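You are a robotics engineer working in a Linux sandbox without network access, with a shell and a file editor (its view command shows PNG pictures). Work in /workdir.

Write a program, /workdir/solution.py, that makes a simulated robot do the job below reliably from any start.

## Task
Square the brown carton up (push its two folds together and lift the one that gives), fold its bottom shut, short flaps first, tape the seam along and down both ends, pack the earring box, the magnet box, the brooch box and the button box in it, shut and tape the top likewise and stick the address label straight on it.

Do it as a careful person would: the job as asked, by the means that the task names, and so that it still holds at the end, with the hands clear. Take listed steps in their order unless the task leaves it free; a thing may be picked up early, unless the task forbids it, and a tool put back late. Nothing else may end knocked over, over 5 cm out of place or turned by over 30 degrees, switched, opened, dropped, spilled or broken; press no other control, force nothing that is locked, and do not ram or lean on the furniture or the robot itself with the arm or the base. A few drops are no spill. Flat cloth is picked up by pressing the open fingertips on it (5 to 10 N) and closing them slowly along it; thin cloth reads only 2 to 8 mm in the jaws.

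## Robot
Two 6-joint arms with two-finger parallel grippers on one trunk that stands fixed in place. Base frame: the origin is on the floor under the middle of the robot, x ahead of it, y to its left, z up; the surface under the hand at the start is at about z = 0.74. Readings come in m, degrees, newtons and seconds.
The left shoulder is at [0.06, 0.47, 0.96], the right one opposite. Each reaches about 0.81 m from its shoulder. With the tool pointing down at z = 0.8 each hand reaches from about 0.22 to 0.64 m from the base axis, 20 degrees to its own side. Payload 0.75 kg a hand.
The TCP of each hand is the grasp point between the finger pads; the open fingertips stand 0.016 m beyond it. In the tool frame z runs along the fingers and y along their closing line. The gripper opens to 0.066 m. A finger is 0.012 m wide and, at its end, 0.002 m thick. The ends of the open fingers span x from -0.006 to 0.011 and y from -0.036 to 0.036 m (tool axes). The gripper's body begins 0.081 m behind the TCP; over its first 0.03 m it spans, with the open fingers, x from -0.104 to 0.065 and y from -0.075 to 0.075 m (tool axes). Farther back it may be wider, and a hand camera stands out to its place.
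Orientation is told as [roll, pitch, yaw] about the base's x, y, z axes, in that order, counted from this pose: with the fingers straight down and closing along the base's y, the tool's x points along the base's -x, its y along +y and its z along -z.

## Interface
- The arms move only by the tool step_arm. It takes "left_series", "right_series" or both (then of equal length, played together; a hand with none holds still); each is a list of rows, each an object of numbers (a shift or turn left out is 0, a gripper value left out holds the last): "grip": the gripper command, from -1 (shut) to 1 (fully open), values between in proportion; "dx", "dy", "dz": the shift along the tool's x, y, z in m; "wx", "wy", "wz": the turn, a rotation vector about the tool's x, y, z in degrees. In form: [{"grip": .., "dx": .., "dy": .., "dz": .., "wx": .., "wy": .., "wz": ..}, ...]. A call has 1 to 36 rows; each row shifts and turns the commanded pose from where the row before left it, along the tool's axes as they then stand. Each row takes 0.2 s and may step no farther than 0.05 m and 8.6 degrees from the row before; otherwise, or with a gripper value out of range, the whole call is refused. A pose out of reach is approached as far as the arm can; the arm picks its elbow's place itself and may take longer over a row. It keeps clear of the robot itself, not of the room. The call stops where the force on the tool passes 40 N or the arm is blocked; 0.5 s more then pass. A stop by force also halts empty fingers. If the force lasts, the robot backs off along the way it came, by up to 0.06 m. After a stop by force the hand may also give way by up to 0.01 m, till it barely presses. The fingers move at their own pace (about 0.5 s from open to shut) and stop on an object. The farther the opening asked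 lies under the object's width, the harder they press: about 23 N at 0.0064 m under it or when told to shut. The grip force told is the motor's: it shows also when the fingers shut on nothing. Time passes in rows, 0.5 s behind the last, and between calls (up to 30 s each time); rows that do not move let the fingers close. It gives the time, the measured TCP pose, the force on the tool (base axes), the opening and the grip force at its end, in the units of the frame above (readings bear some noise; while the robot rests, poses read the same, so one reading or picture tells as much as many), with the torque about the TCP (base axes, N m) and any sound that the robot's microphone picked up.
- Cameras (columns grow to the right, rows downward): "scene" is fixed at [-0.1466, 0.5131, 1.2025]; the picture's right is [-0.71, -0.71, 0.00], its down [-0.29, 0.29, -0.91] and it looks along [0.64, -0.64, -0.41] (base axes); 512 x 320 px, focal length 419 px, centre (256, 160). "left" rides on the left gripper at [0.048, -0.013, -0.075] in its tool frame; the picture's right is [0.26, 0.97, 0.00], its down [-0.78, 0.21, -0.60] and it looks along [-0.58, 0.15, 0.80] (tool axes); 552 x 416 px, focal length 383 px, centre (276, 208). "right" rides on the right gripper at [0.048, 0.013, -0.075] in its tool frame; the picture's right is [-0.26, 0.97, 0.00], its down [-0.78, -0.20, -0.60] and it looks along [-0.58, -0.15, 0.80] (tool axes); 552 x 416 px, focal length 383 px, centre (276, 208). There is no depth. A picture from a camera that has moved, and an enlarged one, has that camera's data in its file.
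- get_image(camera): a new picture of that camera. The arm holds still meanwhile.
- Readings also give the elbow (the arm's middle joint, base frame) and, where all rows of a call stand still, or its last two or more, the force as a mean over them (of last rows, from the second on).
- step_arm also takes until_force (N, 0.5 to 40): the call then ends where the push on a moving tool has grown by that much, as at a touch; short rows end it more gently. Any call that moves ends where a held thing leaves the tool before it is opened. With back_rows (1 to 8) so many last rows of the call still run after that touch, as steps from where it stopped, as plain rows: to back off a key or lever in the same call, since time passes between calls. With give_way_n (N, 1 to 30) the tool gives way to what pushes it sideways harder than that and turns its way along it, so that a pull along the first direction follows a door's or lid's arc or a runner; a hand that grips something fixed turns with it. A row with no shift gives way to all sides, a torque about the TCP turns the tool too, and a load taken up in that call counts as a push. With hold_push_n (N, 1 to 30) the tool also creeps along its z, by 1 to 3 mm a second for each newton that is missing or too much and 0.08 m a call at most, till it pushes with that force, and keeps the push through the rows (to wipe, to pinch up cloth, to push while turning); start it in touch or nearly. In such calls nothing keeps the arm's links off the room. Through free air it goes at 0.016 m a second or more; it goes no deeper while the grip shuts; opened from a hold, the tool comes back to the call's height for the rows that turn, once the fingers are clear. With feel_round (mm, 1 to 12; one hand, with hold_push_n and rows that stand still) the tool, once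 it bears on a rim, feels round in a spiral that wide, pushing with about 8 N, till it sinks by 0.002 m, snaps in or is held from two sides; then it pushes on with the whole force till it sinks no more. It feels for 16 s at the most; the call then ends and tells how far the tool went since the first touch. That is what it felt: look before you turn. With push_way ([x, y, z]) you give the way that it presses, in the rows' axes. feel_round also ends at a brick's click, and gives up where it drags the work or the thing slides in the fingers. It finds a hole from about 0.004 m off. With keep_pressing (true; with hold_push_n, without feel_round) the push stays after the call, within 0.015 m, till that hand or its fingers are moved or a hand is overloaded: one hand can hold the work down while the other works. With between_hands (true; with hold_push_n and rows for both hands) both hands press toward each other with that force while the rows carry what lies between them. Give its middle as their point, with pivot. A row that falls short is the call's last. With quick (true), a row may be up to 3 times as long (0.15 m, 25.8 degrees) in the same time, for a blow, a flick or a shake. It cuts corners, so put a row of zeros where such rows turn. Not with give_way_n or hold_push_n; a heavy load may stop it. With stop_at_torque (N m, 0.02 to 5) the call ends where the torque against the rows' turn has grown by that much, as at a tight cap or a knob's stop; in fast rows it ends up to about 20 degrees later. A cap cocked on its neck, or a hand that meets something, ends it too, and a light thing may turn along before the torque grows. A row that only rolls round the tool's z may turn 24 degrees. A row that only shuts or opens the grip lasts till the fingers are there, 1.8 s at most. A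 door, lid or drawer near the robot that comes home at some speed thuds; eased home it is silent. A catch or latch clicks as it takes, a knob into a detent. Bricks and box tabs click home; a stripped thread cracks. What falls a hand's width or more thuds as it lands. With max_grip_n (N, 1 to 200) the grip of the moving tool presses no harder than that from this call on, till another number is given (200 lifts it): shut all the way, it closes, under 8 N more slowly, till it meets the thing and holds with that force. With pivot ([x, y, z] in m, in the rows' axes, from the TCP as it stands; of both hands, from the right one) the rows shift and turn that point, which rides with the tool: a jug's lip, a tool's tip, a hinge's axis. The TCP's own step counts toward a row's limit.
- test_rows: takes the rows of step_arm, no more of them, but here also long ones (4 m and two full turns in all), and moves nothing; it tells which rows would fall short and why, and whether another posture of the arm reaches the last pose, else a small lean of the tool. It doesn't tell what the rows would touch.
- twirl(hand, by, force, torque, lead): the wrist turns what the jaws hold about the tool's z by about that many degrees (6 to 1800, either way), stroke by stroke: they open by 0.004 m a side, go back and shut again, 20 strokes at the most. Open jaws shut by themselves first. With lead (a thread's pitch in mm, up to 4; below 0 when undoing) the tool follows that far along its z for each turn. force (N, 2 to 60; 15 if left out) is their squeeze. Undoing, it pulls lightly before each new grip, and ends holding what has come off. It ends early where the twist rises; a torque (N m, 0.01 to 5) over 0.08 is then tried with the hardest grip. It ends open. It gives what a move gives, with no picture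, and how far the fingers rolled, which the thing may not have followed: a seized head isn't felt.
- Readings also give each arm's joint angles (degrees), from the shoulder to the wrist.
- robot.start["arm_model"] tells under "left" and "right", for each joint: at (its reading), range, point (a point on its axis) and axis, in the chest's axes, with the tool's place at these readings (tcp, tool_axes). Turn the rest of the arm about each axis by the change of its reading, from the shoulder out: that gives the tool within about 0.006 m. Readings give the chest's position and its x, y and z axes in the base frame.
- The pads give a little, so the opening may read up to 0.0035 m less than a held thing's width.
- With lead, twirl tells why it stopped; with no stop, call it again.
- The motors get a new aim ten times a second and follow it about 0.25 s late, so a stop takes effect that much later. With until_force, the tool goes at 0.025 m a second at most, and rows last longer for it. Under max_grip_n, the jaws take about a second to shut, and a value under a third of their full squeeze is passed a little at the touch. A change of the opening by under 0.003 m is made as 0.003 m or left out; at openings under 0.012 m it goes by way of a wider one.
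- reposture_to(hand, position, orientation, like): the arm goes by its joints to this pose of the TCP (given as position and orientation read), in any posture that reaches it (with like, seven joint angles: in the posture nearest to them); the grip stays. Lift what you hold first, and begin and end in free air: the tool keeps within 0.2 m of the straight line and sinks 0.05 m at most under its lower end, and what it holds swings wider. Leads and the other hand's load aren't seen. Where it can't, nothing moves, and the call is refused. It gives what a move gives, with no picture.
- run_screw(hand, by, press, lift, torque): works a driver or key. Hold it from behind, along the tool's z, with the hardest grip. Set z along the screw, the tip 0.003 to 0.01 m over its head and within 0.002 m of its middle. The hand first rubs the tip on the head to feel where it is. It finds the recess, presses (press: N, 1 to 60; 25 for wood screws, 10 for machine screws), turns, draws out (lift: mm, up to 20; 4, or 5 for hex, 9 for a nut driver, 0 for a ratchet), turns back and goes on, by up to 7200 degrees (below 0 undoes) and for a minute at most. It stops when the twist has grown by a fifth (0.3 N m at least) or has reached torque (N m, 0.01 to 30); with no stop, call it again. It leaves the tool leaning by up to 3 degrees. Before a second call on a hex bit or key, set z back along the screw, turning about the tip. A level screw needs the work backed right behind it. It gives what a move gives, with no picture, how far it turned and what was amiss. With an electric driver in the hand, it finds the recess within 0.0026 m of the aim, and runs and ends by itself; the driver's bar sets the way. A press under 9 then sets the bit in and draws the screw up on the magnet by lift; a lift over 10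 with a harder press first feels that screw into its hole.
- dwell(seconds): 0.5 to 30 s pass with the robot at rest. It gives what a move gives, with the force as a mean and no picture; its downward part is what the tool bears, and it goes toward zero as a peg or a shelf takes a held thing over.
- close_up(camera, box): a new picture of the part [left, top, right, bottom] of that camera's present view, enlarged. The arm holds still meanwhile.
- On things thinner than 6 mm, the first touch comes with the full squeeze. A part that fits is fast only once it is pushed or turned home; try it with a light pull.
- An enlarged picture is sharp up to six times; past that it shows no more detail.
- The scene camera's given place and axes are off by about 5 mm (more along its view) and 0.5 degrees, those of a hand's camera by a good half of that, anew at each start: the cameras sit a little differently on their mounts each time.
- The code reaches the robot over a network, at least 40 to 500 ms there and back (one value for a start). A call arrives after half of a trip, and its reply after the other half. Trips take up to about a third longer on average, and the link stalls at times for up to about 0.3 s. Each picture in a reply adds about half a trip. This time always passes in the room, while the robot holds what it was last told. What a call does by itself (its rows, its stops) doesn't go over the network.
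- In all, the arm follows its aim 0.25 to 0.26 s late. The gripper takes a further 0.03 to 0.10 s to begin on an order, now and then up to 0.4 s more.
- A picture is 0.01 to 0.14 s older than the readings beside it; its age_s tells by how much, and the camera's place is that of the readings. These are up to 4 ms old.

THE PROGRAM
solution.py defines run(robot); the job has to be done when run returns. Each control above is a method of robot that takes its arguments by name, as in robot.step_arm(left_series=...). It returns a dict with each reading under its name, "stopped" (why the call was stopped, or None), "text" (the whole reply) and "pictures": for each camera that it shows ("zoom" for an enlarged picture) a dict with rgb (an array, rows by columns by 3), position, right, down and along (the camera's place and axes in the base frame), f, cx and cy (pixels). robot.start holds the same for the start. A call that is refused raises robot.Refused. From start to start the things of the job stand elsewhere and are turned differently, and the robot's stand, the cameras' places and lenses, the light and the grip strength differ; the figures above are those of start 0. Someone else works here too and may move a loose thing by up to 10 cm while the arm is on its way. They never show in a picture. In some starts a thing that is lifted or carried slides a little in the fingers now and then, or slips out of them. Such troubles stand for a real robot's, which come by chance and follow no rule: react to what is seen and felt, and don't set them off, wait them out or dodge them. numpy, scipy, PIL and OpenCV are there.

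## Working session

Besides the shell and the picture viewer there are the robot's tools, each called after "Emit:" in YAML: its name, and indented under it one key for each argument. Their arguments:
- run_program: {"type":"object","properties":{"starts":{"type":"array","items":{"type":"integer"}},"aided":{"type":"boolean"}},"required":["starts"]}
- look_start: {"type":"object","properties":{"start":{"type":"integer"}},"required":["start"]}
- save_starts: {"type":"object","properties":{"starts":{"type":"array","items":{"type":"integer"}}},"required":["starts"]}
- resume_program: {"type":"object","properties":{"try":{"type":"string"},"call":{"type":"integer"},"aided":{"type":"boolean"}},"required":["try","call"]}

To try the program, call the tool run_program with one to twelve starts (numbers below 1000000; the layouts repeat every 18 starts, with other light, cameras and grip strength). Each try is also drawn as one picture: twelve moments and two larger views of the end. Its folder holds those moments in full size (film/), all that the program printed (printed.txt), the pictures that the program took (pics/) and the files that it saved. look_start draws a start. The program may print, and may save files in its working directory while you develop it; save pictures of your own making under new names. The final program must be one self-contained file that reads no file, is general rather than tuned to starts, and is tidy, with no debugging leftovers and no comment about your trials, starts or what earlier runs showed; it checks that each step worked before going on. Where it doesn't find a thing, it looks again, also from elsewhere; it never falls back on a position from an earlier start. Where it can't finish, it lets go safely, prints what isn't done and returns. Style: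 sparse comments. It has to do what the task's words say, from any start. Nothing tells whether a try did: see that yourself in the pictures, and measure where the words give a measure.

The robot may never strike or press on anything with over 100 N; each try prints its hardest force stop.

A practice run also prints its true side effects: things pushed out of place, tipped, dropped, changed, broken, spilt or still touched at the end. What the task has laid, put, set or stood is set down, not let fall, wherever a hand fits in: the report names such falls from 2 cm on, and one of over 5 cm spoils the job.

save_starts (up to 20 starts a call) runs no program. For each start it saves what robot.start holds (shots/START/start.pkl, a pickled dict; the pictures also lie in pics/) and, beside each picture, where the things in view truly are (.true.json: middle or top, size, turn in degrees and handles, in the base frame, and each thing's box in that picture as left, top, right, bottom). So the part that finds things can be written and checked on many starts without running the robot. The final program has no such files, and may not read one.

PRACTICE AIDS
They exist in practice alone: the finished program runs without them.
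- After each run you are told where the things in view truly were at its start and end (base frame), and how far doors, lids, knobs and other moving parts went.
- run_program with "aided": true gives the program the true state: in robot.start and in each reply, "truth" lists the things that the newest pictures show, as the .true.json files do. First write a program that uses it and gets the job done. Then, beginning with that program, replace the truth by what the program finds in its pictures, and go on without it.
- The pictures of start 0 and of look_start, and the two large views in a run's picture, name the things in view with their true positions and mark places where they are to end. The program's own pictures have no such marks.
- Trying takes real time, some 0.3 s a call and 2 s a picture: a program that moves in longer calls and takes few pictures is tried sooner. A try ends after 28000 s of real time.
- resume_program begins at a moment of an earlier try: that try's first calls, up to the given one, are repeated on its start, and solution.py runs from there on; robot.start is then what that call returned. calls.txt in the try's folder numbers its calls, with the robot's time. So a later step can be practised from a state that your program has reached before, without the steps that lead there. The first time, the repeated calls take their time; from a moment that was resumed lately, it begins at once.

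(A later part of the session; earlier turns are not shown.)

```bash
cd /workdir; cat src/13_things.py src/14_plan.py
```

```text
# ---------------------------------------------------------------- the things

def flat(x, y, yaw, z=TABLE):
    return Pose((x, y, z), spin(2, yaw))


class Thing:
    """A rigid thing made of cuboids, each given as the arguments of a Block."""

    def __init__(self, pose, parts):
        self.pose, self.parts, self.angles, self.outlines = pose, parts, np.zeros(0), {}

    def blocks(self):
        return [Block(self.pose, *part) for part in self.parts]

    def corner_points(self):
        return np.vstack([b.pose @ (CUBE * b.half) for b in self.blocks()])

    def outline(self):
        """Points all over the thing; twins of the same shape share them."""
        shape = self.angles.round().tobytes()
        if shape not in self.outlines:
            self.outlines[shape] = self.pose.inv @ np.vstack([b.points(0.035) for b in self.blocks()])
        return self.pose @ self.outlines[shape]

    def at(self, pose):
        twin = copy.copy(self)
        twin.pose, twin.angles = pose, self.angles.copy()
        return twin

    def changed(self, step, frame=None):
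        """The twin that is shifted, turned and bent by the step, about its middle or in the given frame."""
        frame = frame or Pose(self.middle.p)
        twin = self.at(self.pose.about(frame.p, frame.R @ step[3:6]) + frame.R @ step[:3])
        twin.angles += step[6:]
        return twin

    def tumbles(self):
        """The thing tipped over onto its other sides."""
        twins = [self.at(self.pose.about(self.middle.p, self.pose.R @ rv)) for rv in (90 * X, 90 * Y, -90 * X, 180 * X)]
        return [twin.at(twin.pose + Z * (TABLE - twin.corner_points()[:, 2].min())) for twin in twins]

    @property
    def play(self):
        """How far each angle may be from what is expected."""
        return self.angles

    @property
    def middle(self):
        return self.pose

    @property
    def yaw(self):
        return heading(self.pose.R[:, 0])


class Carton(Thing):
    """The frame has x along the long walls and z toward the bottom; flap angles count inward from straight on."""
    LONG, WIDE, BOARD, FLAP = 0.21, 0.15, 0.0035, 0.076
    HINGE = 0.048, 0.044
    END, SIDE, LID = LONG / 2 + BOARD, WIDE / 2 + BOARD, HINGE[0] + BOARD

    def __init__(self, pose, shear=2.0):
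        super().__init__(pose, None)
        self.angles, self.taped = np.r_[shear, np.zeros(8)], frozenset()

    @property
    def play(self):
        ends = [0.1 if roll in self.taped or self.shear < 8 else 25 if roll == self.roll else 2.5 for roll in (0, -180)]
        return np.r_[12 if self.roll == 90 else 2.5, np.repeat(ends, 4)]

    @staticmethod
    def bent_by(angle):
        """Which blocks move with the angle of that index."""
        return [3 * ((angle - 1) % 4) + 1 + (angle > 4)] if angle else list(range(3, 12))

    @property
    def shear(self):
        return self.angles[0]

    @property
    def roll(self):
        return int(wrap(90 * round(heading(self.pose.R[2, [2, 1]]) / 90)))

    @property
    def upper_index(self):
        """Where the angles of the upper flaps are kept, long and short by turns."""
        return np.arange(4) + (1 if self.pose.R[2, 2] > 0 else 5)

    @property
    def upper(self):
        return self.angles[self.upper_index]

    def long_flap(self, side):
        """The angle of the upper long flap on that side of the lid's frame."""
        return self.upper[1 + side * int(np.sign(self.pose.R[2, 2]))]

    @property
    def middle(self):
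        return Pose(self.pose @ self.corners().mean(0), self.pose.R)

    @property
    def lid(self):
        """Frame on the upper face as it is when shut, x along the seam."""
        return Pose(self.middle.p + self.LID * Z, spin(2, self.yaw))

    def folded(self, first, angle):
        twin = self.at(self.pose)
        twin.angles[self.upper_index[first::2]] = angle
        return twin

    @property
    def ground(self):
        """Frame on the table under the wall that the carton lies on at first."""
        return flat(*self.pose.p[:2], self.yaw)

    def laid(self, ground):
        return self.at(ground @ self.ground.inv @ self.pose)

    def sheared(self, angle):
        twin = self.at(self.pose)
        twin.angles[0] = angle
        return twin

    def resting(self, x, y, yaw, roll):
        twin = self.at(Pose(0 * Z, spin(2, yaw) @ spin(0, roll)))
        low = twin.corner_points()[:, 2].min()
        return twin.at(twin.pose + np.r_[vec(x, y) - twin.middle.p[:2], TABLE - low])

    def corners(self):
        """Hinge lines counter-clockwise; the first wall is the one that lay on the table."""
        a, b = vec(-self.LONG, -self.WIDE, 0) / 2, vec(self.LONG, -self.WIDE, 0) / 2
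        rise = self.WIDE * spin(2, self.shear)[:, 0]
        return np.array([a, b, b + rise, a + rise])

    def blocks(self):
        blocks, corners = [], self.corners()
        for k in range(4):
            a, b = corners[[k, (k + 1) % 4]]
            wall = self.pose @ Pose((a + b) / 2, spin(2, heading(b - a)))
            half, high = norm(b - a) / 2, self.HINGE[k % 2]
            blocks.append(Block(wall, (-half, -self.BOARD, -high), (half, 0, high), 'brown'))
            for end, angle in zip((1, -1), self.angles[1 + k::4]):
                blocks.append(Block(wall @ Pose(end * high * Z, spin(0, -end * angle)),
                                    (self.BOARD - half, -self.BOARD, 0), (half - self.BOARD, 0, end * self.FLAP), 'brown'))
        return blocks


BOXES = {'earring box': (0.052, 0.052, 0.026), 'magnet box': (0.075, 0.05, 0.03),
         'brooch box': (0.062, 0.05, 0.024), 'button box': (0.08, 0.045, 0.028)}
GUN = [((-0.153, -0.028, -0.015), (-0.023, -0.0085, 0.015), 'red'), ((0.085, -0.062, -0.029), (0.153, -0.015, 0.029)),
       ((-0.037, -0.037, -0.029), (0.08, 0.022, -0.026))
       ] + [((-0.0164, -0.0015, -0.025), (0.0896, 0.0195, 0.025), 'orange', yaw) for yaw in np.arange(0, 180, 22.5)]
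ROLLER, ROLLER_RADIUS = vec(0.14, -0.049, 0), 0.0125
GUN_GRIP = Pose((-0.0525, -0.019, -0.0065), spin(1, -53) @ spin(2, 180) @ DOWN)
FEEDER = [((-0.059, -0.05, 0), (0.059, 0.058, 0.074), 'slate'), ((-0.038, -0.0835, 0.075), (0.038, 0.0315, 0.076), 'paper')]


class Box(Thing):
    """The frame lies in the face it stands on, x along that face's longer side."""

    def __init__(self, name, pose, size=None):
        self.name, self.size = name, vec(*size or BOXES[name])
        super().__init__(pose, [(self.size * (-0.5, -0.5, 0), self.size * (0.5, 0.5, 1), name)])

    def tumbles(self):
        a, b, c = BOXES[self.name]
        return [Box(self.name, self.pose, size) for size in ((a, b, c), (a, c, b), (b, c, a))]


def leaflet(foot):
    return Thing(foot @ Pose(0 * Z, spin(1, 30)), [((0, -0.21, 0), (0.004, 0.21, 0.308))])


def fixtures(rig):
    origin = Pose(0 * Z)
    robot = [((-0.4, -0.7, 0), (0.186, 0.7, 0.84))] + [(a.shoulder - (0.07, 0.07, 0.2), a.shoulder + (0.06, 0.07, 0.04))
                                                    for a in rig.arms.values()]
    beyond = [((0.8, -1, 0), (1.0, 1, 1.6)), ((0.24, 0.38, 0), (1.0, 1, 0.815)), ((0.58, 0.48, 0), (1.0, 1, 1.05))]
    return {'table': Thing(origin, [((0.19, -1, 0), (1.0, 1, TABLE))]), 'robot': Thing(origin, robot),
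            'beyond': Thing(origin, beyond)}


# ---------------------------------------------------------------- planning

class Room:
    """What one arm has to keep clear of; only its fingers and their load may meet what it is to touch."""

    def __init__(self, rig, hand, touch=(), instead=None, beside=None):
        self.arm = rig.arms[hand]
        blocks = {name: thing.blocks() for name, thing in {**rig.things, **(instead or {})}.items() if thing}
        self.everything = Solid([b for group in blocks.values() for b in group])
        self.untouchable = Solid([b for name, group in blocks.items() if name not in touch for b in group])
        other = rig.arms[HANDS[1 - HANDS.index(hand)]]
        beside = [other.q] if beside is None else beside
        self.others = [[np.concatenate(part) for part in zip(*(other.body(q - offset) for q in beside))] for offset in (0, other.offset)]
        self.trunk = Solid(blocks['robot'])

    def clearance(self, qs, gap=None):
        centres, radii = self.arm.body(np.atleast_2d(qs), gap)
        gaps = [solid.distance(centres[:, part].reshape(-1, 3)).reshape(len(centres), -1) - radii[part]
                for solid, part in ((self.everything, np.s_[:27]), (self.untouchable, np.s_[27:]))]
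        gaps.append(between((centres[:, :7], radii[:7]), (centres[:, 12:], radii[12:])))
        # The robot guards itself by its readings, so those need room as well.
        read = self.arm.body(np.atleast_2d(qs) - self.arm.offset, gap)[0]
        gaps.append(self.trunk.distance(read[:, 7:27].reshape(-1, 3)).reshape(len(read), -1) - radii[7:27] + 0.004)
        gaps += [between((mine, radii), other) - 0.008 for mine, other in zip((centres, read), self.others) if other]
        return np.hstack(gaps).min(1)

    def rate(self, poses, gap=None):
        """The better wrist posture for a way through the poses, as (score, joint angles); below 0 it can't be done."""
        best = -9.0, None
        for q in self.arm.postures(poses[0]):
            if self.arm.margin(q) < 0:
                continue
            qs = self.arm.track(poses, q)
            slack = min(self.arm.margin(qs) / 12, (self.arm.bend(qs).min() - 10) / 15, 1)
            if slack > max(best[0], 0) - 0.3:
                slack = min(slack, self.clearance(qs, gap).min() / 0.02)
                if slack > 0:
                    slack *= 1 - np.abs(q - self.arm.q).sum() / 4000
            if slack > best[0]:
                best = slack, qs
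        return best

    def path(self, start, goal, margin, run_up, attempts):
        """Corners of a joint space path that keeps the margin, but near its ends only what these have."""
        arm, rng = self.arm, np.random.default_rng(0)
        ends = np.array([start, goal])
        given = self.clearance(ends) - 0.002
        least = arm.uprightness(ends).min() - 0.2

        def free(a, b):
            qs = np.linspace(a, b, int(np.abs(b - a) @ arm.SWEEP / 0.015) + 2)
            way = np.abs(qs[:, None] - ends) @ arm.SWEEP
            need = np.minimum(given + 0.08 * way, np.maximum(given, 0.006) + 0.08 * np.maximum(way - run_up, 0)).min(1, initial=margin)
            return (all((self.clearance(qs[k::4]) >= need[k::4]).all() for k in range(min(4, len(qs))))
                    and arm.uprightness(qs).min() > least)

        def trace(tree, k):
            return [] if k is None else trace(tree, tree[k][1]) + [tree[k][0]]

        def grow(tree, to, reach):
            k = int((np.abs(np.array([node[0] for node in tree]) - to) @ arm.SWEEP).argmin())
            share = min(1.0, reach / (np.abs(to - tree[k][0]) @ arm.SWEEP + 1e-9))
            q = tree[k][0] + (to - tree[k][0]) * share
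            if free(tree[k][0], q):
                tree.append((q, k))
                return q

        if free(start, goal):
            return [start, goal]
        trees = [(start, None)], [(goal, None)]
        for attempt in range(attempts):
            mine, theirs = trees[attempt % 2], trees[1 - attempt % 2]
            if attempt < 16 or attempt % 6 < 2:
                near = mine[rng.integers(len(mine))][0]
                pose = arm.forward(near)
                to = arm.inverse(pose + rng.uniform(0.03, 0.1) * unit(Z - rng.random() * pose.R[:, 2] + rng.normal(size=3) * min(attempt / 60, 0.6)), near)
            else:
                spread = vec(15, 20, 20, 20, 20, 20) * rng.uniform(0.2, 1.5 + attempt / 300)
                to = start + (goal - start) * rng.integers(3) / 2 + rng.normal(size=6) * spread - vec(0, 10, 0, 0, 0, 0)
            q = grow(mine, np.clip(to, arm.LOW + vec(8, 60, 30, 8, 8, 8), arm.HIGH - 8), rng.choice([0.08, 0.25, 1.0]))
            if q is not None and grow(theirs, q, 9.0) is not None:
                corners = trace(trees[0], len(trees[0]) - 1) + trace(trees[1], len(trees[1]) - 1)[-2::-1]
                for _ in range(40):
                    i, j = sorted(rng.integers(len(corners) - 1, size=2))
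                    a, b = (corners[k] + (corners[k + 1] - corners[k]) * rng.random() for k in (i, j))
                    if i < j and len(corners) - (j - i) < 6 and free(a, b):
                        corners[i + 1:j + 1] = a, b
                    k = rng.integers(len(corners))
                    if 0 < k < len(corners) - 1 and free(corners[k - 1], corners[k + 1]):
                        del corners[k]
                return corners


def between(a, b):
    """For each sphere of a, the gap to the nearest sphere of b."""
    squares = (b[0] ** 2).sum(-1)[..., None] + (a[0] ** 2).sum(-1)[..., None, :] - 2 * b[0] @ np.swapaxes(a[0], -1, -2)
    return (np.sqrt(np.abs(squares)) - b[1][:, None]).min(-2) - a[1]


def each(value, hand):
    return value.get(hand) if isinstance(value, dict) else value


class Mover(Rig):
    """Adds moves that keep clear of the known things."""

    def __init__(self, robot):
        super().__init__(robot)
        self.things = fixtures(self)

    def travel(self, hand, q, gap=None):
        arm = self.arms[hand]
        pace = 0.024 if arm.load else 0.035
        if gap is not None and gap < arm.gap - 0.003:
            self.grip(hand, gap)
        room = Room(self, hand)
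        corners = room.path(arm.q, q, 0.025, 0, 200) or room.path(arm.q, q, 0.023, 0.2, 1000) or room.path(arm.q, q, 0.01, 0.2, 3000)
        if corners is None:
            raise Trouble(f'no free way for the {hand} arm')
        arm.bias = np.zeros(6)
        track = []
        for a, b in zip(corners, corners[1:]):
            tips = arm.body(np.linspace(a, b, 9))[0][:, 10:]
            length = np.linalg.norm(np.diff(tips, axis=0), axis=2).max(1).sum()
            track += list(np.linspace(a, b, int(max(length / pace, np.abs(b - a).max() / (200 * pace))) + 2)[1:]) + [b]
        self.play({hand: track}, rest=1)
        if gap is not None and gap > arm.gap + 0.003:
            self.grip(hand, gap)

    def choose(self, way, options, gap=None, touch=(), instead=None, beside=(), enough=0.85, least=0.0):
        """The best of the options (cost, *choices), for which way gives each hand's poses; as (choices, joint tracks)."""
        rooms, best = {}, (least, None)
        for cost, *choices in sorted(options, key=lambda option: option[0]):
            if best[1] and best[0] > enough * (1 - cost):
                break
            score, tracks, ways = 1 - cost, {}, way(*choices)
            for hand, poses in (ways or {}).items():
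                if hand not in rooms:
                    rooms[hand] = Room(self, hand, touch, instead, beside)
                slack, tracks[hand] = rooms[hand].rate(poses, each(gap, hand))
                score = min(score, slack * (1 - cost))
                if score <= best[0]:
                    break
            if ways and score > best[0]:
                best = score, (choices, tracks)
        return best[1]

    def enter(self, way, options, what, gap=None, touch=(), instead=None, beside=(), enough=0.85):
        """Goes to the first poses of the best option and gives its choices; the other arm makes room unless it works beside."""
        chosen = self.choose(way, options, gap, touch, instead, beside, enough)
        if chosen is None:
            raise Trouble(f'no way to {what}')
        choices, tracks = chosen
        for hand, other in (HANDS, HANDS[::-1]):
            if other in tracks and not len(beside):
                needed = tracks[other][:1] if hand in tracks else tracks[other]
                centres, radii = self.arms[other].body(needed)
                if between((centres, radii), self.arms[hand].body(self.arms[hand].q)).min() < 0.04:
                    self.withdraw(hand)
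        for hand, qs in tracks.items():
            self.travel(hand, qs[0], each(gap, hand))
        return choices

    def home(self, hand):
        arm = self.arms[hand]
        return min(arm.postures(Pose((0.3, 0.36 * arm.side, 1.02), rpy(0, -25, 0))), key=lambda q: norm(q - arm.q))

    def withdraw(self, hand):
        self.travel(hand, self.home(hand))
```

```bash
cd /workdir; cat src/25_fit.py src/30_see.py
```

```text
# ---------------------------------------------------------------- fitting models to pictures

# Logarithms of red and blue over green, and the range of brightness, all against the table's.
TINTS = [('table', 0, 0, -1.3, 0.7), ('grey', -0.02, 0.1, -0.7, 9), ('black', -0.02, 0.06, -9, -1.0),
         ('slate', -0.11, 0.17, -9, -0.5), ('paper', 0.03, 0.17, 0.1, 9), ('brown', 0.13, -0.16, -9, 9),
         ('brown', 0.2, -0.27, -9, 9), ('orange', 0.33, -0.55, -9, 9), ('red', 0.9, 0.03, -9, 9),
         ('earring box', 0.28, 0.22, -9, 9), ('earring box', 0.38, 0.13, -9, 9), ('magnet box', -0.7, 0.1, -9, 9),
         ('magnet box', -1.1, 0.14, -9, 9), ('brooch box', 0.11, -0.75, -9, 9), ('brooch box', 0.14, -1.05, -9, 9),
         ('button box', 0.23, 0.63, -9, 9)]


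def chroma(view):
    r, g, b = np.moveaxis(np.log(cv2.GaussianBlur(view.rgb.astype(np.float32), (0, 0), 0.8) + 4), 2, 0)
    return np.dstack([r - g, b - g, g])


def table_colour(views):
    """The commonest colour on the table, unless that is the carton's."""
    spots = np.array(list(product(np.arange(0.31, 0.57, 0.008), np.arange(-0.6, 0.35, 0.008), [TABLE])))
    seen = np.vstack([v.sample(chroma(v), v.project(spots[v.shows(spots)])) for v in views if v.shows(spots).any()])
    seen = seen[seen[:, 2] > np.percentile(seen[:, 2], 90) - 0.8]
    counts = np.sqrt(ndimage.gaussian_filter(np.histogram2d(seen[:, 0], seen[:, 1], 120, [(-0.6, 0.6)] * 2)[0], 1.5))
    peak = np.unravel_index((counts + 0.7 * np.roll(counts, (-13, 16), (0, 1))).argmax(), counts.shape)
    return np.median(seen[np.linalg.norm(seen[:, :2] - (vec(*peak) * 0.01 - 0.595), axis=1) < 0.05], 0)


def classify(view, table):
    """Gives the view a map for each tint, of how surely each pixel has it."""
    a, b, light = np.moveaxis(chroma(view) - table.astype(np.float32), 2, 0)
    plain = light[(np.hypot(a, b) < 0.035) & (light > -0.8)]
    blur = 0.04 + 2 * np.exp(-light - np.float32(table[2]))
    light = light - (np.median(plain) if len(plain) > 2000 else 0)
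    likely = [np.exp(-(np.hypot(a - ta, b - tb) + 0.25 * np.abs(light - np.clip(light, low, high))) / blur * 3)
              for _, ta, tb, low, high in TINTS]
    total, view.tints = sum(likely) + np.exp(-0.9 / blur), {}
    for (name, *_), share in zip(TINTS, likely):
        view.tints[name] = view.tints.get(name, 0) + (share / total).astype(np.float32)
    brown, orange = view.tints['brown'], view.tints['orange']
    view.tints.update(brown=brown + orange, orange=0.6 * brown + orange + view.tints['red'])
    return view


def likely_places(thing, views, centre, radius, yaws, count):
    """Twins of the thing, shifted and turned on the level, that lie best within its colours in all views."""
    blocks, cell = [b for b in thing.blocks() if b.tint], 0.008
    spacing = max(0.015, np.ptp(thing.corner_points(), axis=0).max() / 8)
    reach = np.linalg.norm(thing.corner_points() - thing.middle.p, axis=1).max() + cell
    ticks = [np.arange(c - r - reach, c + r + reach, cell) for c, r in zip(centre, np.broadcast_to(radius, 2))]
    first = int(reach / cell)
    score = np.zeros((len(yaws), len(ticks[0]) - 2 * first, len(ticks[1]) - 2 * first))
    for tint in {b.tint for b in blocks}:
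        points = np.vstack([b.pose.p + 0.8 * (b.points(spacing) - b.pose.p) for b in blocks if b.tint == tint])
        layers, layer = np.unique(np.round(points[:, 2] / 0.012), return_inverse=True)
        grid = np.stack(np.meshgrid(*ticks, layers * 0.012, indexing='ij'), -1)
        votes = sum(v.shows(grid) * v.sample(v.tints[tint] - v.tints['table'] - 0.5 * v.tints['grey'], v.project(grid)) for v in views)
        votes = np.tanh(votes / max(len(views) / 3, 1.5)) / len(points)
        for total, yaw in zip(score, yaws):
            offsets = np.round((points - thing.middle.p) @ spin(2, yaw).T / cell).astype(int) + first
            for (i, j, _), k in zip(offsets, layer):
                total += votes[i:i + total.shape[0], j:j + total.shape[1], k]
    peaks = np.argwhere(score == ndimage.maximum_filter(score, (3, 5, 5), mode='nearest'))
    return [thing.changed(np.r_[vec(ticks[0][i + first], ticks[1][j + first]) - thing.middle.p[:2], 0, 0, 0, yaws[k], 0 * thing.angles])
            for k, i, j in peaks[np.argsort(-score[tuple(peaks.T)])[:count]]]


class Fit:
    """Draws the outline of a thing onto the edges in the views; spread is how far each freedom may be off."""
    LINE = np.arange(-18, 19)

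    def __init__(self, thing, views, others, spread, frame=None, reach=0.024):
        self.thing, self.views, self.others, self.spread, self.frame = thing, views, others, np.asarray(spread, float), frame
        self.moved = np.zeros(len(self.spread))
        blocks, rim = thing.blocks(), []
        spacing = np.clip(np.ptp(thing.corner_points(), axis=0).max() / 22, 0.007, 0.013)
        for (k, block), a, s, t in product(enumerate(blocks), range(3), (-1, 1), (-1, 1)):
            along, u, v = np.roll(np.eye(3), -a, 0) * [[1], [s], [t]]
            n = round(2 * block.half[a] / spacing) * bool(block.tint)
            rim += [(k, (along * ((2 * i + 1) / n - 1) + u + v) * block.half, along, u, v) for i in range(n)]
        self.part, self.rim = np.array([r[0] for r in rim]), np.array([r[1:] for r in rim])
        self.tints = np.array([b.tint or '' for b in blocks])
        self.doubt, self.hits, self.seen_part = self.spread, np.zeros(0), np.zeros(0)
        for share in (1, 0.65, 0.4, 0.25, 0, 0) if views else ():
            self.improve(max(share * reach, 0.004))
        self.agreement, self.score = self.hits.sum() / (len(self.hits) + 4), (self.hits - 0.4).sum()
        size = np.ptp(thing.corner_points(), axis=0).max()
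        self.blur = max(*self.doubt[:3], *np.radians(self.doubt[3:6]) * size / 2) if self.agreement > 0.55 else np.inf
        self.sure = self.blur < 0.0026

    def missed(self, angle):
        """Whether the parts of a carton that this angle bends are in view but not where they should be."""
        hits = self.hits[np.isin(self.seen_part, Carton.bent_by(angle))]
        return len(hits) > 3 and hits.mean() < 0.55

    def evidence(self, angle):
        """Counts for these parts their edges, and their colour where they stand out from the rest."""
        own, blocks = Carton.bent_by(angle), self.thing.blocks()
        points = np.vstack([blocks[k].pose.p + 0.85 * (blocks[k].points(0.02) - blocks[k].pose.p) for k in own])
        rest, total = Solid([b for k, b in enumerate(blocks) if k not in own]), (self.hits[np.isin(self.seen_part, own)] - 0.4).sum()
        for view in self.views:
            eye = view.pose.p
            alone = points[view.shows(points) & np.isinf(rest.depth(eye, points - eye)) & (self.others.depth(eye, points - eye) > 1)]
            total += 20 * (view.sample(view.tints['brown'], view.project(alone)) - 0.7).sum() / len(points)
        return total

    def placed(self, thing):
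        solid = Solid(thing.blocks())
        rim = self.rim @ np.swapaxes(solid.R[self.part], 1, 2)
        rim[:, 0] += solid.p[self.part]
        return np.moveaxis(rim, 1, 0)

    def edges(self, view, reach, points, along, u, v):
        """For the outline's points in view: index, outward way, offset of the picture's edge, its strength and the pixel size."""
        rays, blocks, eye = points - view.pose.p, self.thing.blocks(), view.pose.p
        index = np.flatnonzero(((u * rays).sum(1) * (v * rays).sum(1) < 0) & view.shows(points))
        out = np.cross(rays[index], along[index])
        out *= np.sign((out * (u + v)[index]).sum(1, keepdims=True)) / np.linalg.norm(out, axis=1, keepdims=True)
        far, tints = np.linalg.norm(rays[index], axis=1), self.tints[self.part[index]]
        front = np.minimum(Solid(blocks).depth(eye, rays[index] + 0.0003 * out), self.others.depth(eye, rays[index] - 0.002 * out))
        behind = np.full(len(index), np.inf)
        for tint in set(tints):
            alike = Solid([b for b in blocks if b.tint == tint])
            behind[tints == tint] = np.minimum(*(alike.depth(eye, (rays[index] + past * out)[tints == tint]) for past in (0.0006, 0.0045)))
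        keep = ((front - 1) * far > -0.004) & ((behind - 1) * far > 0.02)
        index, out, tints, outer = index[keep], out[keep], tints[keep], np.isinf(behind[keep])
        pixel = view.depth(points[index]) / view.f
        step = np.maximum(reach / 14, 0.6 * pixel)
        line = points[index, None] + (step[:, None] * self.LINE)[..., None] * out[:, None]
        pixels = view.project(line)
        own = np.zeros(pixels.shape[:2])
        for tint in set(tints):
            own[tints == tint] = view.sample(view.tints[tint], pixels[tints == tint])
        inside, outside = (sum(own[:, 4 + k:own.shape[1] - 4 + k] for k in ks) / 3 for ks in ((-4, -3, -2), (2, 3, 4)))
        colour = view.sample(view.rgb, pixels).astype(float)
        slope = np.linalg.norm(colour[:, 5:-3] - colour[:, 3:-5], axis=2)
        contrast = slope / (slope + 0.3 * colour[:, 4:-4].mean(2) + 8)
        seen = ndimage.minimum_filter1d(view.shows(line), 9, axis=1)[:, 4:-4]
        strength = seen * np.where(outer[:, None], np.maximum(inside - outside, 0) * (0.5 + contrast), inside * contrast)
        best = (strength * (1 - (self.LINE[4:-4] / 20) ** 2)).argmax(1)
        near = (np.abs(np.arange(slope.shape[1]) - best[:, None]) <= 2) * slope ** 4 + 1e-9
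        offset = near @ self.LINE[4:-4] / near.sum(1) * step
        keep = seen[:, 14]
        return index[keep], out[keep], offset[keep], np.clip(strength.max(1) * 2.5 - 0.5, 0, 1)[keep], pixel[keep]

    def improve(self, reach):
        thing, free, frame = self.thing, len(self.spread), self.frame or Pose(self.thing.middle.p)
        rim = self.placed(thing)
        bends = [self.placed(thing.changed(row))[0] - rim[0] if spread > 0.5 else 0 * rim[0]
                 for row, spread in zip(np.eye(free)[6:], self.spread[6:])]
        rows, offsets, strengths, noises, parts = [], [], [], [], []
        for k, view in enumerate(self.views):
            index, out, offset, strength, pixel = self.edges(view, reach, *rim)
            shifts = np.zeros((len(index), len(self.views), 3))
            shifts[:, k] = out
            rows.append(np.column_stack([out @ frame.R, np.radians(np.cross(rim[0][index] - frame.p, out)) @ frame.R,
                                         *[(bend[index] * out).sum(1) for bend in bends], shifts.reshape(len(index), 3 * len(self.views))]))
            offsets.append(offset), strengths.append(strength), noises.append(np.hypot(0.0008, 0.7 * pixel)), parts.append(self.part[index])
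        J, offset, strength, noise, self.seen_part = map(np.concatenate, (rows, offsets, strengths, noises, parts))
        # Each view may be off as a whole, the more the farther away it is.
        spread = np.r_[self.spread, np.repeat([0.0006 + 0.002 * min(norm(v.pose.p - thing.middle.p), 0.5) for v in self.views], 3)]
        step, miss = 0, offset
        for scale in (0.6, 0.4, 0.25, 0.15, 0.15):
            weight = strength / (1 + (miss / np.maximum(scale * reach, noise)) ** 2) ** 2 / (2 * noise) ** 2
            covariance = np.linalg.inv(J.T * weight @ J + np.diag(spread ** -2))
            step = covariance @ (J.T @ (weight * offset) - np.pad(self.moved, (0, len(spread) - free)) / spread ** 2)
            miss = offset - J @ step
        self.thing, self.moved = thing.changed(step[:free], frame), self.moved + step[:free]
        self.doubt = np.sqrt(np.diag(covariance))[:free]
        self.hits = (np.abs(miss) < 2 * noise) * np.minimum(2 * strength, 1)


# ---------------------------------------------------------------- looking

class Seer(Mover):
    """Keeps track of where the things are."""
    LYING, HELD, UNMOVED = (0.02, 0.02, 0.0025, 0.8, 0.8, 12), (0.008, 0.002, 0.008, 1.2, 8, 1.2), (0.002, 0.002, 0.0015, 0.5, 0.5, 1)

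    def explore(self):
        views, landmarks = survey(self)
        self.things['leaflet'] = find_leaflet(landmarks)
        self.swing(**{hand: self.home(hand) for hand in HANDS}, rest=1)
        views.append(self.look('scene'))
        self.tables = {name: table_colour([v for v in views if v.name == name]) for name in (*HANDS, 'scene')}
        self.take_stock([classify(v, self.tables[v.name]) for v in views])

    def take_stock(self, views):
        foot = self.things['leaflet'].pose
        self.depth = float(np.clip((foot @ vec(0, -0.13 - foot.p[1], 0))[0] - 0.19, 0.385, 0.44))
        models = {'feeder': Thing(flat(0, 0, 0), FEEDER), 'gun': Thing(flat(0, 0, 0, TABLE + 0.029), GUN),
                  'carton': Carton(Pose(0 * Z)).resting(0, 0, -90, 90), **{name: Box(name, flat(0, 0, 0)) for name in BOXES}}
        for name, model in models.items():
            yaws = np.arange(-54, 55, 6) if name == 'carton' else np.arange(0, 360, 10)
            fit = self.best_fit(name, likely_places(model, views, (0.47, -0.12), (0.24, 0.55), yaws, 4), views, self.LYING)
            self.things[name] = fit.thing
            if not fit.sure:
                self.observe(name)
        self.gun_home = self.things['gun'].pose
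        self.edge = self.find_edge([v for v in views if v.pose.p[0] > 0.27 and v.name != 'scene'])

    def find_edge(self, views):
        """Where the table's colour begins, on the near side."""
        spots = np.stack(np.meshgrid(np.arange(0.185, 0.34, 0.002), np.arange(-0.4, 0.34, 0.01), TABLE, indexing='ij'), -1)[:, :, 0]
        rises, things = 0, self.around('robot')
        for view in views:
            seen = view.shows(spots) & (things.distance(spots.reshape(-1, 3)).reshape(spots.shape[:2]) > 0.012)
            bare = view.sample(view.tints['table'], view.project(spots))
            rises = rises + ((bare[6:] - bare[:-6]) * seen[6:] * seen[:-6]).sum(1)
        return spots[3 + np.argmax(ndimage.gaussian_filter1d(rises, 1.5)), 0, 0]

    def holder(self, name):
        return next((arm for arm in self.arms.values() if arm.load and arm.load[0] == name), None)

    def known(self, name):
        arm = self.holder(name)
        return arm.load[1].at(arm.now @ arm.load[1].pose) if arm else self.things[name]

    def around(self, name):
        names = [*self.things, *(arm.load[0] for arm in self.arms.values() if arm.load)]
        return Solid([b for other in names if other not in (name, 'table', 'beyond') for b in self.known(other).blocks()])

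    def best_fit(self, name, guesses, views, spread, angles=()):
        others, arm = self.around(name), self.holder(name)
        if arm:
            guesses = [guess.changed(vec(slid, 0, slid, 0, swing, 0), arm.now)
                       for guess, slid, swing in product(guesses, (0, -0.013, 0.013), (0, -9, 9))]
        fit = max((Fit(guess, views, others, np.r_[spread, guess.play], arm and arm.now) for guess in guesses), key=lambda fit: fit.score)
        for k in np.flatnonzero(fit.thing.play > 10):
            if fit.missed(k) or k in angles:
                trials = range(-45, 56, 25) if k % 2 else range(-5, 96, 25) if k else range(3, 104, 20)
                bent = [fit.thing.changed(np.eye(len(fit.spread))[6 + k] * (to - fit.thing.angles[k])) for to in trials]
                fits = [fit] + [Fit(guess, views, others, fit.spread) for guess in bent]
                fit = max(fits, key=lambda f: f.evidence(k) + 2 * (f is fits[0]) - 9 * (k % 2 and f.thing.angles[k] > 70))
        return fit

    def glance(self, thing, margin, cameras=(*HANDS, 'scene')):
        """Pictures from those cameras that face the thing as they stand."""
        views = []
        for name in cameras:
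            camera = self.scene if name == 'scene' else self.arms[name].camera
            if name != 'scene':
                camera.pose = self.arms[name].now @ self.arms[name].lens
            points = thing.outline()[camera.shows(thing.outline())]
            if len(points) > 1:
                pixels, pad = camera.project(points), camera.f * margin / camera.depth(points).mean()
                half = ((np.ptp(pixels, axis=0) / 2 + pad) / camera.size).max() * camera.size
                half = np.clip(half, camera.size / 12, camera.size / 2)
                middle = np.clip((pixels.min(0) + pixels.max(0)) / 2, half, camera.size - half)
                view = self.look(name, np.r_[middle - half, middle + half] if half[0] < 0.4 * camera.size[0] else None)
                views.append(classify(view, self.tables[name]))
        return views

    def look_at(self, thing, seen, size=None, facing=None):
        """Brings the camera of a free hand to see the thing from a new side; gives that hand."""
        point, size = thing.middle.p, size or np.ptp(thing.outline(), axis=0).max()
        used = [unit(v.pose.p - point) for v in seen]
        screens = Solid([b for t in self.things.values() for b in t.blocks() if t.middle.apart(thing.middle)[0] > 0.02 or size < 0.1])

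        def way(hand, azimuth, rise, far, roll):
            back, other = spin(2, azimuth) @ spin(1, -rise) @ X, self.arms[HANDS[1 - HANDS.index(hand)]]
            line = point + np.outer(np.linspace(0.05, far, 8), back)
            if facing is not None and back @ facing < 0.4:
                return None
            if between((line, 0), [part[:35] for part in other.body(other.q)]).min() > 0.02 and screens.depth(line[-1], (point + 0.02 * Z - line[-1])[None])[0] > 0.9:
                R = spin(2, azimuth) @ spin(1, -90 - rise) @ spin(2, roll) @ spin(0, -8)
                return {hand: [Pose(line[-1], R) @ self.arms[hand].lens.inv]}

        options = [(0.5 * max([0] + [u @ spin(2, azimuth) @ spin(1, -rise) @ X for u in used]) ** 4 + abs(rise - 55) / 250 + 0.1 * bool(more),
                    hand, azimuth, rise, 0.2 + 0.5 * size + more, roll)
                   for hand in HANDS if not self.arms[hand].load
                   for azimuth, rise, more, roll in product(range(0, 360, 30), (35, 55, 75) if point[2] < 0.95 else (-5, 15, 35),
                                                             (0, -0.04, 0.06), range(0, 360, 60))]
        chosen = self.choose(way, options, 0.066, beside=None, enough=0.7)
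        if chosen:
            (hand, *_), tracks = chosen
            self.travel(hand, tracks[hand][0], 0.066)
            return [hand]
        return []

    def unmoved(self, name):
        """Looks without moving, and tells whether the thing is still where it is thought to be."""
        thing = self.things[name]
        fit = Fit(thing, self.glance(thing, 0.03), self.around(name), np.r_[self.UNMOVED, np.minimum(thing.play, 3)], reach=0.01)
        if fit.agreement > 0.5 and np.abs(fit.thing.corner_points() - thing.corner_points()).max() < 0.012:
            self.things[name] = fit.thing
            return True
        return False

    def observe(self, name, others=(), angles=(), views=None):
        """Finds the thing anew, moving free hands to see it if need be; others are further guesses."""
        arm, thing = self.holder(name), self.known(name)
        spread, views = self.HELD if arm else self.LYING, views + self.glance(thing, 0.04, ['scene']) if views else self.glance(thing, 0.04)
        for attempt in range(7):
            fit = self.best_fit(name, [thing, *others], views, spread, angles)
            if views and not arm and (fit.agreement < 0.65 or not fit.sure):
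                guesses = [place for shape in [thing, *others, *thing.tumbles() * (attempt > 1)] for place in
                           likely_places(shape, views, thing.middle.p, 0.12 + 0.05 * attempt, np.arange(-90, 90, 10) * (1 + (attempt > 2)), 2)]
                fit = self.best_fit(name, [fit.thing, *guesses], views, spread, angles)
            if fit.blur < 0.0026 + 0.0004 * attempt and all(fit.doubt[6 + k] < 5 or attempt > 2 for k in angles):
                if arm:
                    self.hold(arm.name, name, fit.thing)
                else:
                    self.things[name] = fit.thing
                return
            aim = fit.thing if fit.agreement > 0.5 else thing
            views += self.glance(aim, 0.15, self.look_at(aim, views, size=0.3 if attempt > 2 else None) + ['scene'] * (not arm))
        raise Trouble(f'the {name} is not to be seen')

    def hold(self, hand, name, thing):
        arm = self.arms[hand]
        self.things.pop(name, None)
        arm.load = name, thing.at(arm.now.inv @ thing.pose)
        arm.held = np.vstack([b.spheres() for b in arm.load[1].blocks()])


def find_leaflet(landmarks):
    """The leaflet leans back at the table's far side, and its print yields many landmarks."""
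    x, y, z = landmarks[(landmarks[:, 2] > TABLE + 0.085) & (landmarks[:, 0] > 0.55) & (landmarks[:, 1] < 0.2)].T
    feet = x - (z - TABLE) * np.tan(np.radians(30))
    foot, slope = max(product(np.arange(0.5, 0.75, 0.002), np.arange(-0.3, 0.3, 0.01)),
                      key=lambda line: np.exp(-((feet - line[0] + line[1] * y) / 0.004) ** 2).sum())
    on = np.abs(feet - foot + slope * y) < 0.006
    if on.sum() < 12:
        raise Trouble('the leaflet is not to be seen')
    middle = np.percentile(y[on], 97) - 0.195
    return leaflet(flat(foot - slope * middle, middle, np.degrees(np.arctan(slope))))
```

```bash
cd /workdir; cat src/40_job.py
```

```text
# ---------------------------------------------------------------- the job

TIP = vec(0.003, 0, 0.016)


def with_point(R, point, at):
    """The tool pose with axes R that puts its own point at the given place."""
    return Pose(at - R @ point, R)


class Job(Seer):
    steadied = unrolling = False

    @property
    def carton(self):
        return self.things['carton']

    def reach(self, name, way, options, what, gap=None, touch=(), instead=dict, **more):
        """Brings the hands to the start of the best way and looks again, till the thing is where it was planned for."""
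        for attempt in range(4):
            choices = self.enter(way, options, what, gap, (name, *touch), instead(), **more)
            ways = self.unmoved(name) and way(*choices)
            if ways:
                self.move(**{h: poses[0] for h, poses in ways.items()}, rest=1)
                self.settle(*ways)
                return choices
            self.observe(name)
        raise Trouble(f'the {name} does not stay in place')

    def along(self, ways, part, **options):
        return self.move(**{h: poses[part] for h, poses in ways.items()}, **options)

    def room_for(self, *placings, name='carton'):
        others = Solid([b for other, t in self.things.items() if other not in (name, 'table') for b in t.blocks()])
        return others.distance(np.vstack([thing.outline() for thing in placings])).min()

    # ------------------------------------------------------------ moving the carton

    @staticmethod
    def clasp(carton, arm, roll, slant, swing):
        """The fingertips bear on an end wall, so that the wrist has room for a quarter turn."""
        R = spin(0, swing - (roll + carton.roll) / 2) @ spin(1, arm.side * (slant - 90)) @ spin(2, 90 - 90 * arm.side) @ DOWN
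        return [carton.middle @ with_point(R, TIP * [-1, 1, 1], vec(-arm.side * (Carton.END + out), 0, -0.022 * (roll == -180)))
                for out in (0.025, -0.007)]

    @staticmethod
    def cage(carton, arm, diagonal, lean, azimuth, flip):
        """The open fingers have an upright edge of the carton between them."""
        out = vec(-arm.side, diagonal * arm.side, 0)
        toward = spin(2, heading(out) + azimuth * diagonal) @ Y
        R = turn(lean * toward) @ spin(2, heading(out) + flip) @ DOWN
        tips = np.array([[(x, y, 0.016) for x in (-0.004, 0.01)] for y in (-0.033, 0.033)]) @ R.T
        inmost = (tips * out).min(1).max(0)
        on = carton.lid @ Pose(out * (vec(Carton.END, Carton.SIDE, 0) - inmost) - Z * (0.018 + tips[..., 2].max()), R)
        hand = np.delete(arm.hand(0.066), [17, 18, 21, 22], 0)
        if (Solid(carton.blocks()).distance(on @ hand[:, :3]) - hand[:, 3] * np.where(np.arange(len(hand)) < 17, 1.2, 0.5)).min() > 0:
            return [on + carton.lid.R @ out * 0.022, on]

    def carry_plan(self, get_carton, places, roll):
        """Way and options for both hands to roll the carton by a quarter turn, or to slide it."""
        rolling = roll != get_carton().roll

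        @cache
        def route(carton, place):
            stops = [carton.resting(*s) for s in np.linspace((*carton.middle.p[:2], carton.yaw, carton.roll), (*place, roll), 9)]
            poses = [s.middle + 0.015 * rolling * Z for s in stops] + [stops[-1].middle - 0.003 * rolling * Z]
            return [pose @ stops[0].middle.inv for pose in poses] if self.room_for(*stops[1:]) > min(0.01, self.room_for(carton)) else None

        @cache
        def holds(carton, grip):
            return [(self.clasp if rolling else self.cage)(carton, arm, *grip) for arm in self.arms.values()]

        def way(place, grip):
            moves, both = route(get_carton(), place), holds(get_carton(), grip)
            if moves and all(both):
                return {hand: [off, on] + [move @ on for move in moves] + [moves[-1] @ off] for hand, (off, on) in zip(HANDS, both)}

        grips = ([(abs(swing) / 150 + (slant - 10) / 60, (roll, slant, swing)) for slant in (10, 16) for swing in (0, -15, 15)]
                 if rolling else [(abs(grip[1] - 32) / 200 + abs(grip[2] - 30) / 200, grip)
                                  for grip in product((1, -1), (20, 32, 44, 56), (15, 30, 40), (0, 180))])
        return way, [(cost + more, tuple(place), grip) for cost, *place in places for more, grip in grips]

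    def carry(self, places, roll):
        way, options = self.carry_plan(lambda: self.carton, places, roll)
        place, grip = self.reach('carton', way, options, 'move the carton', 0.066, instead=lambda: {'carton': None})
        ways, before = way(place, grip), self.carton
        self.along(ways, np.s_[1:2], step=0.008, rest=1)
        self.along(ways, np.s_[2:-1], step=0.014, twist=4, rest=2)
        self.along(ways, np.s_[-1:], step=0.008, rest=1)
        self.things['carton'] = before.resting(*place, roll)
        self.observe('carton', [before.resting(*place, before.roll)])

    def can_carry(self, carton, places, roll, least):
        return self.choose(*self.carry_plan(lambda: carton, places, roll), 0.066, ['carton'], {'carton': None}, enough=0, least=least)

    def bring(self, roll, places, near=0.015):
        """Carries the carton till it stands at one of the places (cost, x, y, yaw), rolled as asked."""
        for attempt in range(7):
            carton = self.carton
            if carton.roll == roll and any(norm(carton.middle.p[:2] - (x, y)) < near and abs(carton.yaw - yaw) < 350 * near
                                           for cost, x, y, yaw in places if cost < 0.1 + attempt):
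                return
            square_on = abs(carton.yaw + 90) < 30 or carton.roll == 90
            to = carton.roll + int(np.clip(roll - carton.roll, -90, 90)) * square_on
            if self.can_carry(carton, places, to, 0.15 * (attempt < 2 and carton.roll == 90)):
                self.carry(places, to)
            elif carton.roll % 180 == 0:
                self.carry([(cost + abs(y - carton.middle.p[1]), x, y, yaw) for y in (-0.08, -0.03) for cost, x, y, yaw in self.bench(y)], carton.roll)
            else:
                self.draw_near(places, to)
        raise Trouble('the carton cannot be brought into place')

    def draw_near(self, places, roll):
        """One hand drags the lying carton to where both can take it."""
        carton = self.carton
        shifts = sorted(np.array(list(product(np.arange(-0.1, 0.07, 0.02), np.arange(-0.09, 0.16, 0.03), [0]))), key=norm)
        for least, shift in product((0.4, 0.1), shifts):
            there = carton.at(carton.pose + shift)
            if (norm(shift) > 0.01 and there.middle.p[0] > self.edge + 0.08 and self.drag_way(0, shift)
                    and self.can_carry(there, places[:1] + places[9:10], roll, least)):
                return self.drag(shift)
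        raise Trouble('there is no room to take the carton')

    def bench(self, y=-0.03):
        return [(abs(dx) * 5 + abs(dy) * 3 + abs(turned) / 100, self.depth + dx, y + dy, turned - 88)
                for dx, dy, turned in product((0, -0.02, 0.02), (0, -0.025, 0.025), (0, 10))]

    # ------------------------------------------------------------ flaps

    def short_flaps(self, most):
        def tip(arm, side, aside, angle, off):
            lid, a, lean = self.carton.lid, np.radians(angle), np.interp(angle, (90, 135, 170), (30, 15, -3))
            R = spin(1, -arm.side * lean) @ spin(0, 15 * side) @ spin(2, 90 * side) @ DOWN
            u = 0.1065 - 0.04 * np.sin(a) + off * np.cos(a)
            return lid @ with_point(R, TIP, vec(-arm.side * u, side * aside, 0.04 * np.cos(a) + off * np.sin(a) - 0.0045))

        def way(side, aside):
            first = min(self.carton.upper[1::2].min() - 10, 60)
            steps = [(first, 0.02)] + [(a, 0.004) for a in np.linspace(first, most, 14)] + [(a, 0.008) for a in np.linspace(most, 60, 8)]
            return {h: [tip(arm, side, aside, *step) for step in steps] for h, arm in self.arms.items()}

        options = [(abs(aside - 0.025) * 10, side, aside) for side in (1, -1) for aside in (0.025, 0.015)]
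        ways = way(*self.reach('carton', way, options, 'fold the short flaps', 0.0,
                               instead=lambda: {'carton': self.carton.folded(1, most)}))
        self.along(ways, np.s_[1:15], step=0.012, rest=1)
        self.call('dwell', seconds=4)
        self.along(ways, np.s_[15:], step=0.015, rest=1)
        self.things['carton'] = self.carton.folded(1, most - 70)
        self.observe('carton', angles=self.carton.upper_index[1::2])

    def long_flaps(self, to):
        """Folds both long flaps to that angle, below 0 outward; spread ones are raised by their edges, between open jaws."""
        face, gap = np.sign(to), 0.04 * (0 < to < 90)

        def tips(arm, side, lean, apart):
            first, R = self.carton.long_flap(side * arm.side), spin(1, -arm.side * lean) @ spin(2, 90 - 90 * arm.side) @ DOWN
            steps = [(first, 0.018)] + [(a, 0.004) for a in np.linspace(first, to, 10)] + [(to, -0.006)]
            for angle, off in steps + [(a, 0.01) for a in np.linspace(to, to - face * 50, 4)]:
                sin, cos, off = np.sin(np.radians(angle)), np.cos(np.radians(angle)), face * off
                if gap:
                    v, z = 0.0785 - gap / 2 - sin * (0.076 if sin < 0 else 0.058) + off, 0.056 * cos
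                else:
                    v, z = 0.0765 - 0.06 * sin + (off + face * 0.006) * cos, 0.06 * cos + off * sin
                yield self.carton.lid @ with_point(R, vec(0.009, 0, 0.016), vec(-arm.side * apart, side * arm.side * v, z))

        def way(*choices):
            ways = {hand: list(tips(arm, *choices)) for hand, arm in self.arms.items()}
            return {hand: [poses[0] + 0.03 * Z] + poses + [poses[-1] + 0.03 * Z] for hand, poses in ways.items()}

        options = [(abs(lean - 42) / 60 + (apart - 0.04) * 10, side, lean, apart)
                   for side, lean, apart in product((1, -1), (42, 34, 50), (0.04, 0.055))]
        ways = way(*self.reach('carton', way, options, 'fold the long flaps', gap,
                               instead=lambda: {'carton': self.carton.folded(0, to)}))
        self.along(ways, np.s_[1:13], step=0.01, rest=1)
        self.call('dwell', seconds=4)
        self.along(ways, np.s_[13:], step=0.012, rest=1)
        self.things['carton'] = self.carton.folded(0, to - face * 40)
        self.observe('carton', angles=self.carton.upper_index[::2])

    def shut(self, places):
        for most in (160, 166, 172):
            if self.carton.upper[1::2].min() < 82:
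                if self.carton.upper[::2].max() > 15:
                    self.long_flaps(-60)
                self.bring(self.carton.roll, places, near=0.03)
                self.short_flaps(most)
            if self.carton.upper[1::2].min() > 82:
                if self.carton.upper[::2].min() < -12:
                    self.long_flaps(35)
                self.long_flaps(90)
                if self.carton.upper[::2].min() > 30:
                    return
        raise Trouble('the flaps do not fold')

    # ------------------------------------------------------------ boxes

    def box_way(self, name, hand):
        def way(turned, askew, tilt, sway, off):
            box = self.things[name]
            pose = (box.pose @ Pose(0 * Z, spin(2, turned)) @ Pose((off, 0, max(box.size[2] - 0.008, 0.022)), spin(2, askew))
                    @ Pose(0 * Z, spin(0, sway) @ spin(1, -tilt) @ DOWN))
            return {hand: [pose - 0.04 * pose.R[:, 2] + 0.02 * Z, pose, pose + 0.04 * Z]}
        return way

    def box_grips(self, name, packing=False):
        length = self.things[name].size[0]
        ways = product(range(0, 360, 90 if length < 0.055 else 180), *(((0,), (22, 26), (0,), (0,)) if packing else
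                       ((0, 15, -15), (22, 10, 0, 35, -15, 46, -30, -42), (0, 13, -13), (0, length / 2 - 0.017, 0.017 - length / 2))))
        return [(abs(tilt - 22) / 300 + abs(sway) / 60 + abs(askew) / 60 + 0.12 * bool(off), turned, askew, tilt, sway, off)
                for turned, askew, tilt, sway, off in ways]

    def can_take(self, name, hand, packing=False, instead=None, least=0.1):
        return self.choose(self.box_way(name, hand), self.box_grips(name, packing), 0.066, [name, 'table', 'beyond'], instead, enough=0, least=least)

    def take_box(self, name, hand, packing=False):
        way = self.box_way(name, hand)
        for attempt in range(4):
            grip = self.reach(name, way, self.box_grips(name, packing), f'pick the {name} up', 0.066, ['table', 'beyond'])
            (_, on, above), box = way(*grip)[hand], self.things[name]
            self.move(**{hand: on}, step=0.012, rest=1)
            if abs(self.grip(hand, 0, rest=4, max_grip_n=14) - box.size[1]) < 0.006:
                self.hold(hand, name, box.at(box.pose.about(on.p, grip[1] * Z)))
                self.move(**{hand: above}, step=0.015, rest=1)
                if self.holds(hand):
                    return
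            self.let_go(hand, 0.066)
            self.move(**{hand: above}, step=0.015, rest=1)
            self.observe(name)
        raise Trouble(f'the {name} cannot be picked up')

    def holds(self, hand):
        return self.arms[hand].gap > 0.012

    def let_go(self, hand, gap):
        arm = self.arms[hand]
        if arm.load:
            self.things[arm.load[0]] = self.known(arm.load[0])
        arm.load, arm.held, arm.weight = None, np.zeros((0, 4)), 0.0
        self.grip(hand, gap, rest=2)

    def box_grip(self, hand):
        """The tool in the frame of the box it holds, that frame turned so that x runs across the jaws."""
        grip = self.arms[hand].load[1].pose.inv
        return Pose(0 * Z, spin(2, -90 * round((heading(grip.R[:, 1]) - 90) / 90))) @ grip

    def set_down(self, hand, places, instead=None):
        """Sets the held box down at one of the places (cost, x, y), with room for fingers at it and its neighbours."""
        name, box = self.arms[hand].load
        others = [t for other, t in {**self.things, **(instead or {})}.items() if other not in ('table', 'beyond')]
        solid = Solid([b for t in others for b in t.blocks()]
                      + [Block(t.pose, (-0.014, -0.047, 0), (0.014, 0.047, 0.02)) for t in others if isinstance(t, Box)])
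        outline, grip = box.at(Pose(0 * Z)).blocks()[0].points(0.015), self.box_grip(hand)

        def way(x, y, yaw):
            place = flat(x, y, yaw)
            points = place @ outline
            if points[:, 0].min() > self.edge and points[:, 1].max() < 0.355 and solid.distance(points).min() > 0.008:
                return {hand: [place @ grip + Z * up for up in (0.05, -0.002)]}

        options = [(cost + 0.03 * (yaw % 90 > 0), x, y, yaw) for cost, x, y in places for yaw in range(0, 360, 30)]
        above, on = way(*self.enter(way, options, f'put the {name} aside', None, ['table', 'beyond'], instead, enough=0.3))[hand]
        self.settle(hand)
        self.move(**{hand: on}, step=0.01, rest=2)
        self.let_go(hand, 0.066)
        self.move(**{hand: above}, step=0.015, rest=1)
        self.observe(name)

    def put_by(self, hand):
        """The right hand puts its box within the left one's reach, the left hand out of the carton's way."""
        if hand == 'right':
            self.set_down(hand, [(np.hypot(x - 0.34, y - 0.02) * 3, x, y)
                                 for x, y in product(np.arange(0.29, 0.48, 0.02), np.arange(-0.08, 0.12, 0.02))])
        else:
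            self.set_down(hand, [((0.33 - y) * 3 + abs(x - self.edge) * 0.3, x, y)
                                 for x, y in product(self.edge + np.arange(0.027, 0.3, 0.015), np.arange(0.2, 0.331, 0.016))],
                          {'later': self.open_carton()})

    def park(self, name):
        for hand in ('right', 'left')[bool(self.can_take(name, 'left') or not self.can_take(name, 'right')):]:
            self.take_box(name, hand)
            self.put_by(hand)

    def pack(self, name, side, under):
        self.take_box(name, 'left', packing=True)
        length, width, _ = self.left.load[1].size

        def way():
            floor = self.carton.lid - Z * (2 * Carton.LID - Carton.BOARD - under)
            place = floor @ Pose(Y * side * (Carton.WIDE / 2 - length / 2 - 0.003), spin(2, side * 90))
            inward = floor.R[:, 1] * -side
            return {'left': [place @ self.box_grip('left') + inward * a + Z * up for a, up in
                             ((0.012, 0.16 - under), (0.012, 0.1 - under), (0.006, 0.07 - under), (0, 0.03), (0, -0.002))]}

        self.reach('carton', way, [(0,)], f'pack the {name}', touch=[*BOXES, 'table'])
        poses = way()['left']
        self.move(left=poses[1:], step=0.01, rest=2)
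        self.let_go('left', width + 0.008)
        self.move(left=[poses[-1] + 0.03 * Z] + poses[-3::-1], step=0.015, rest=1)
        self.observe(name)
```

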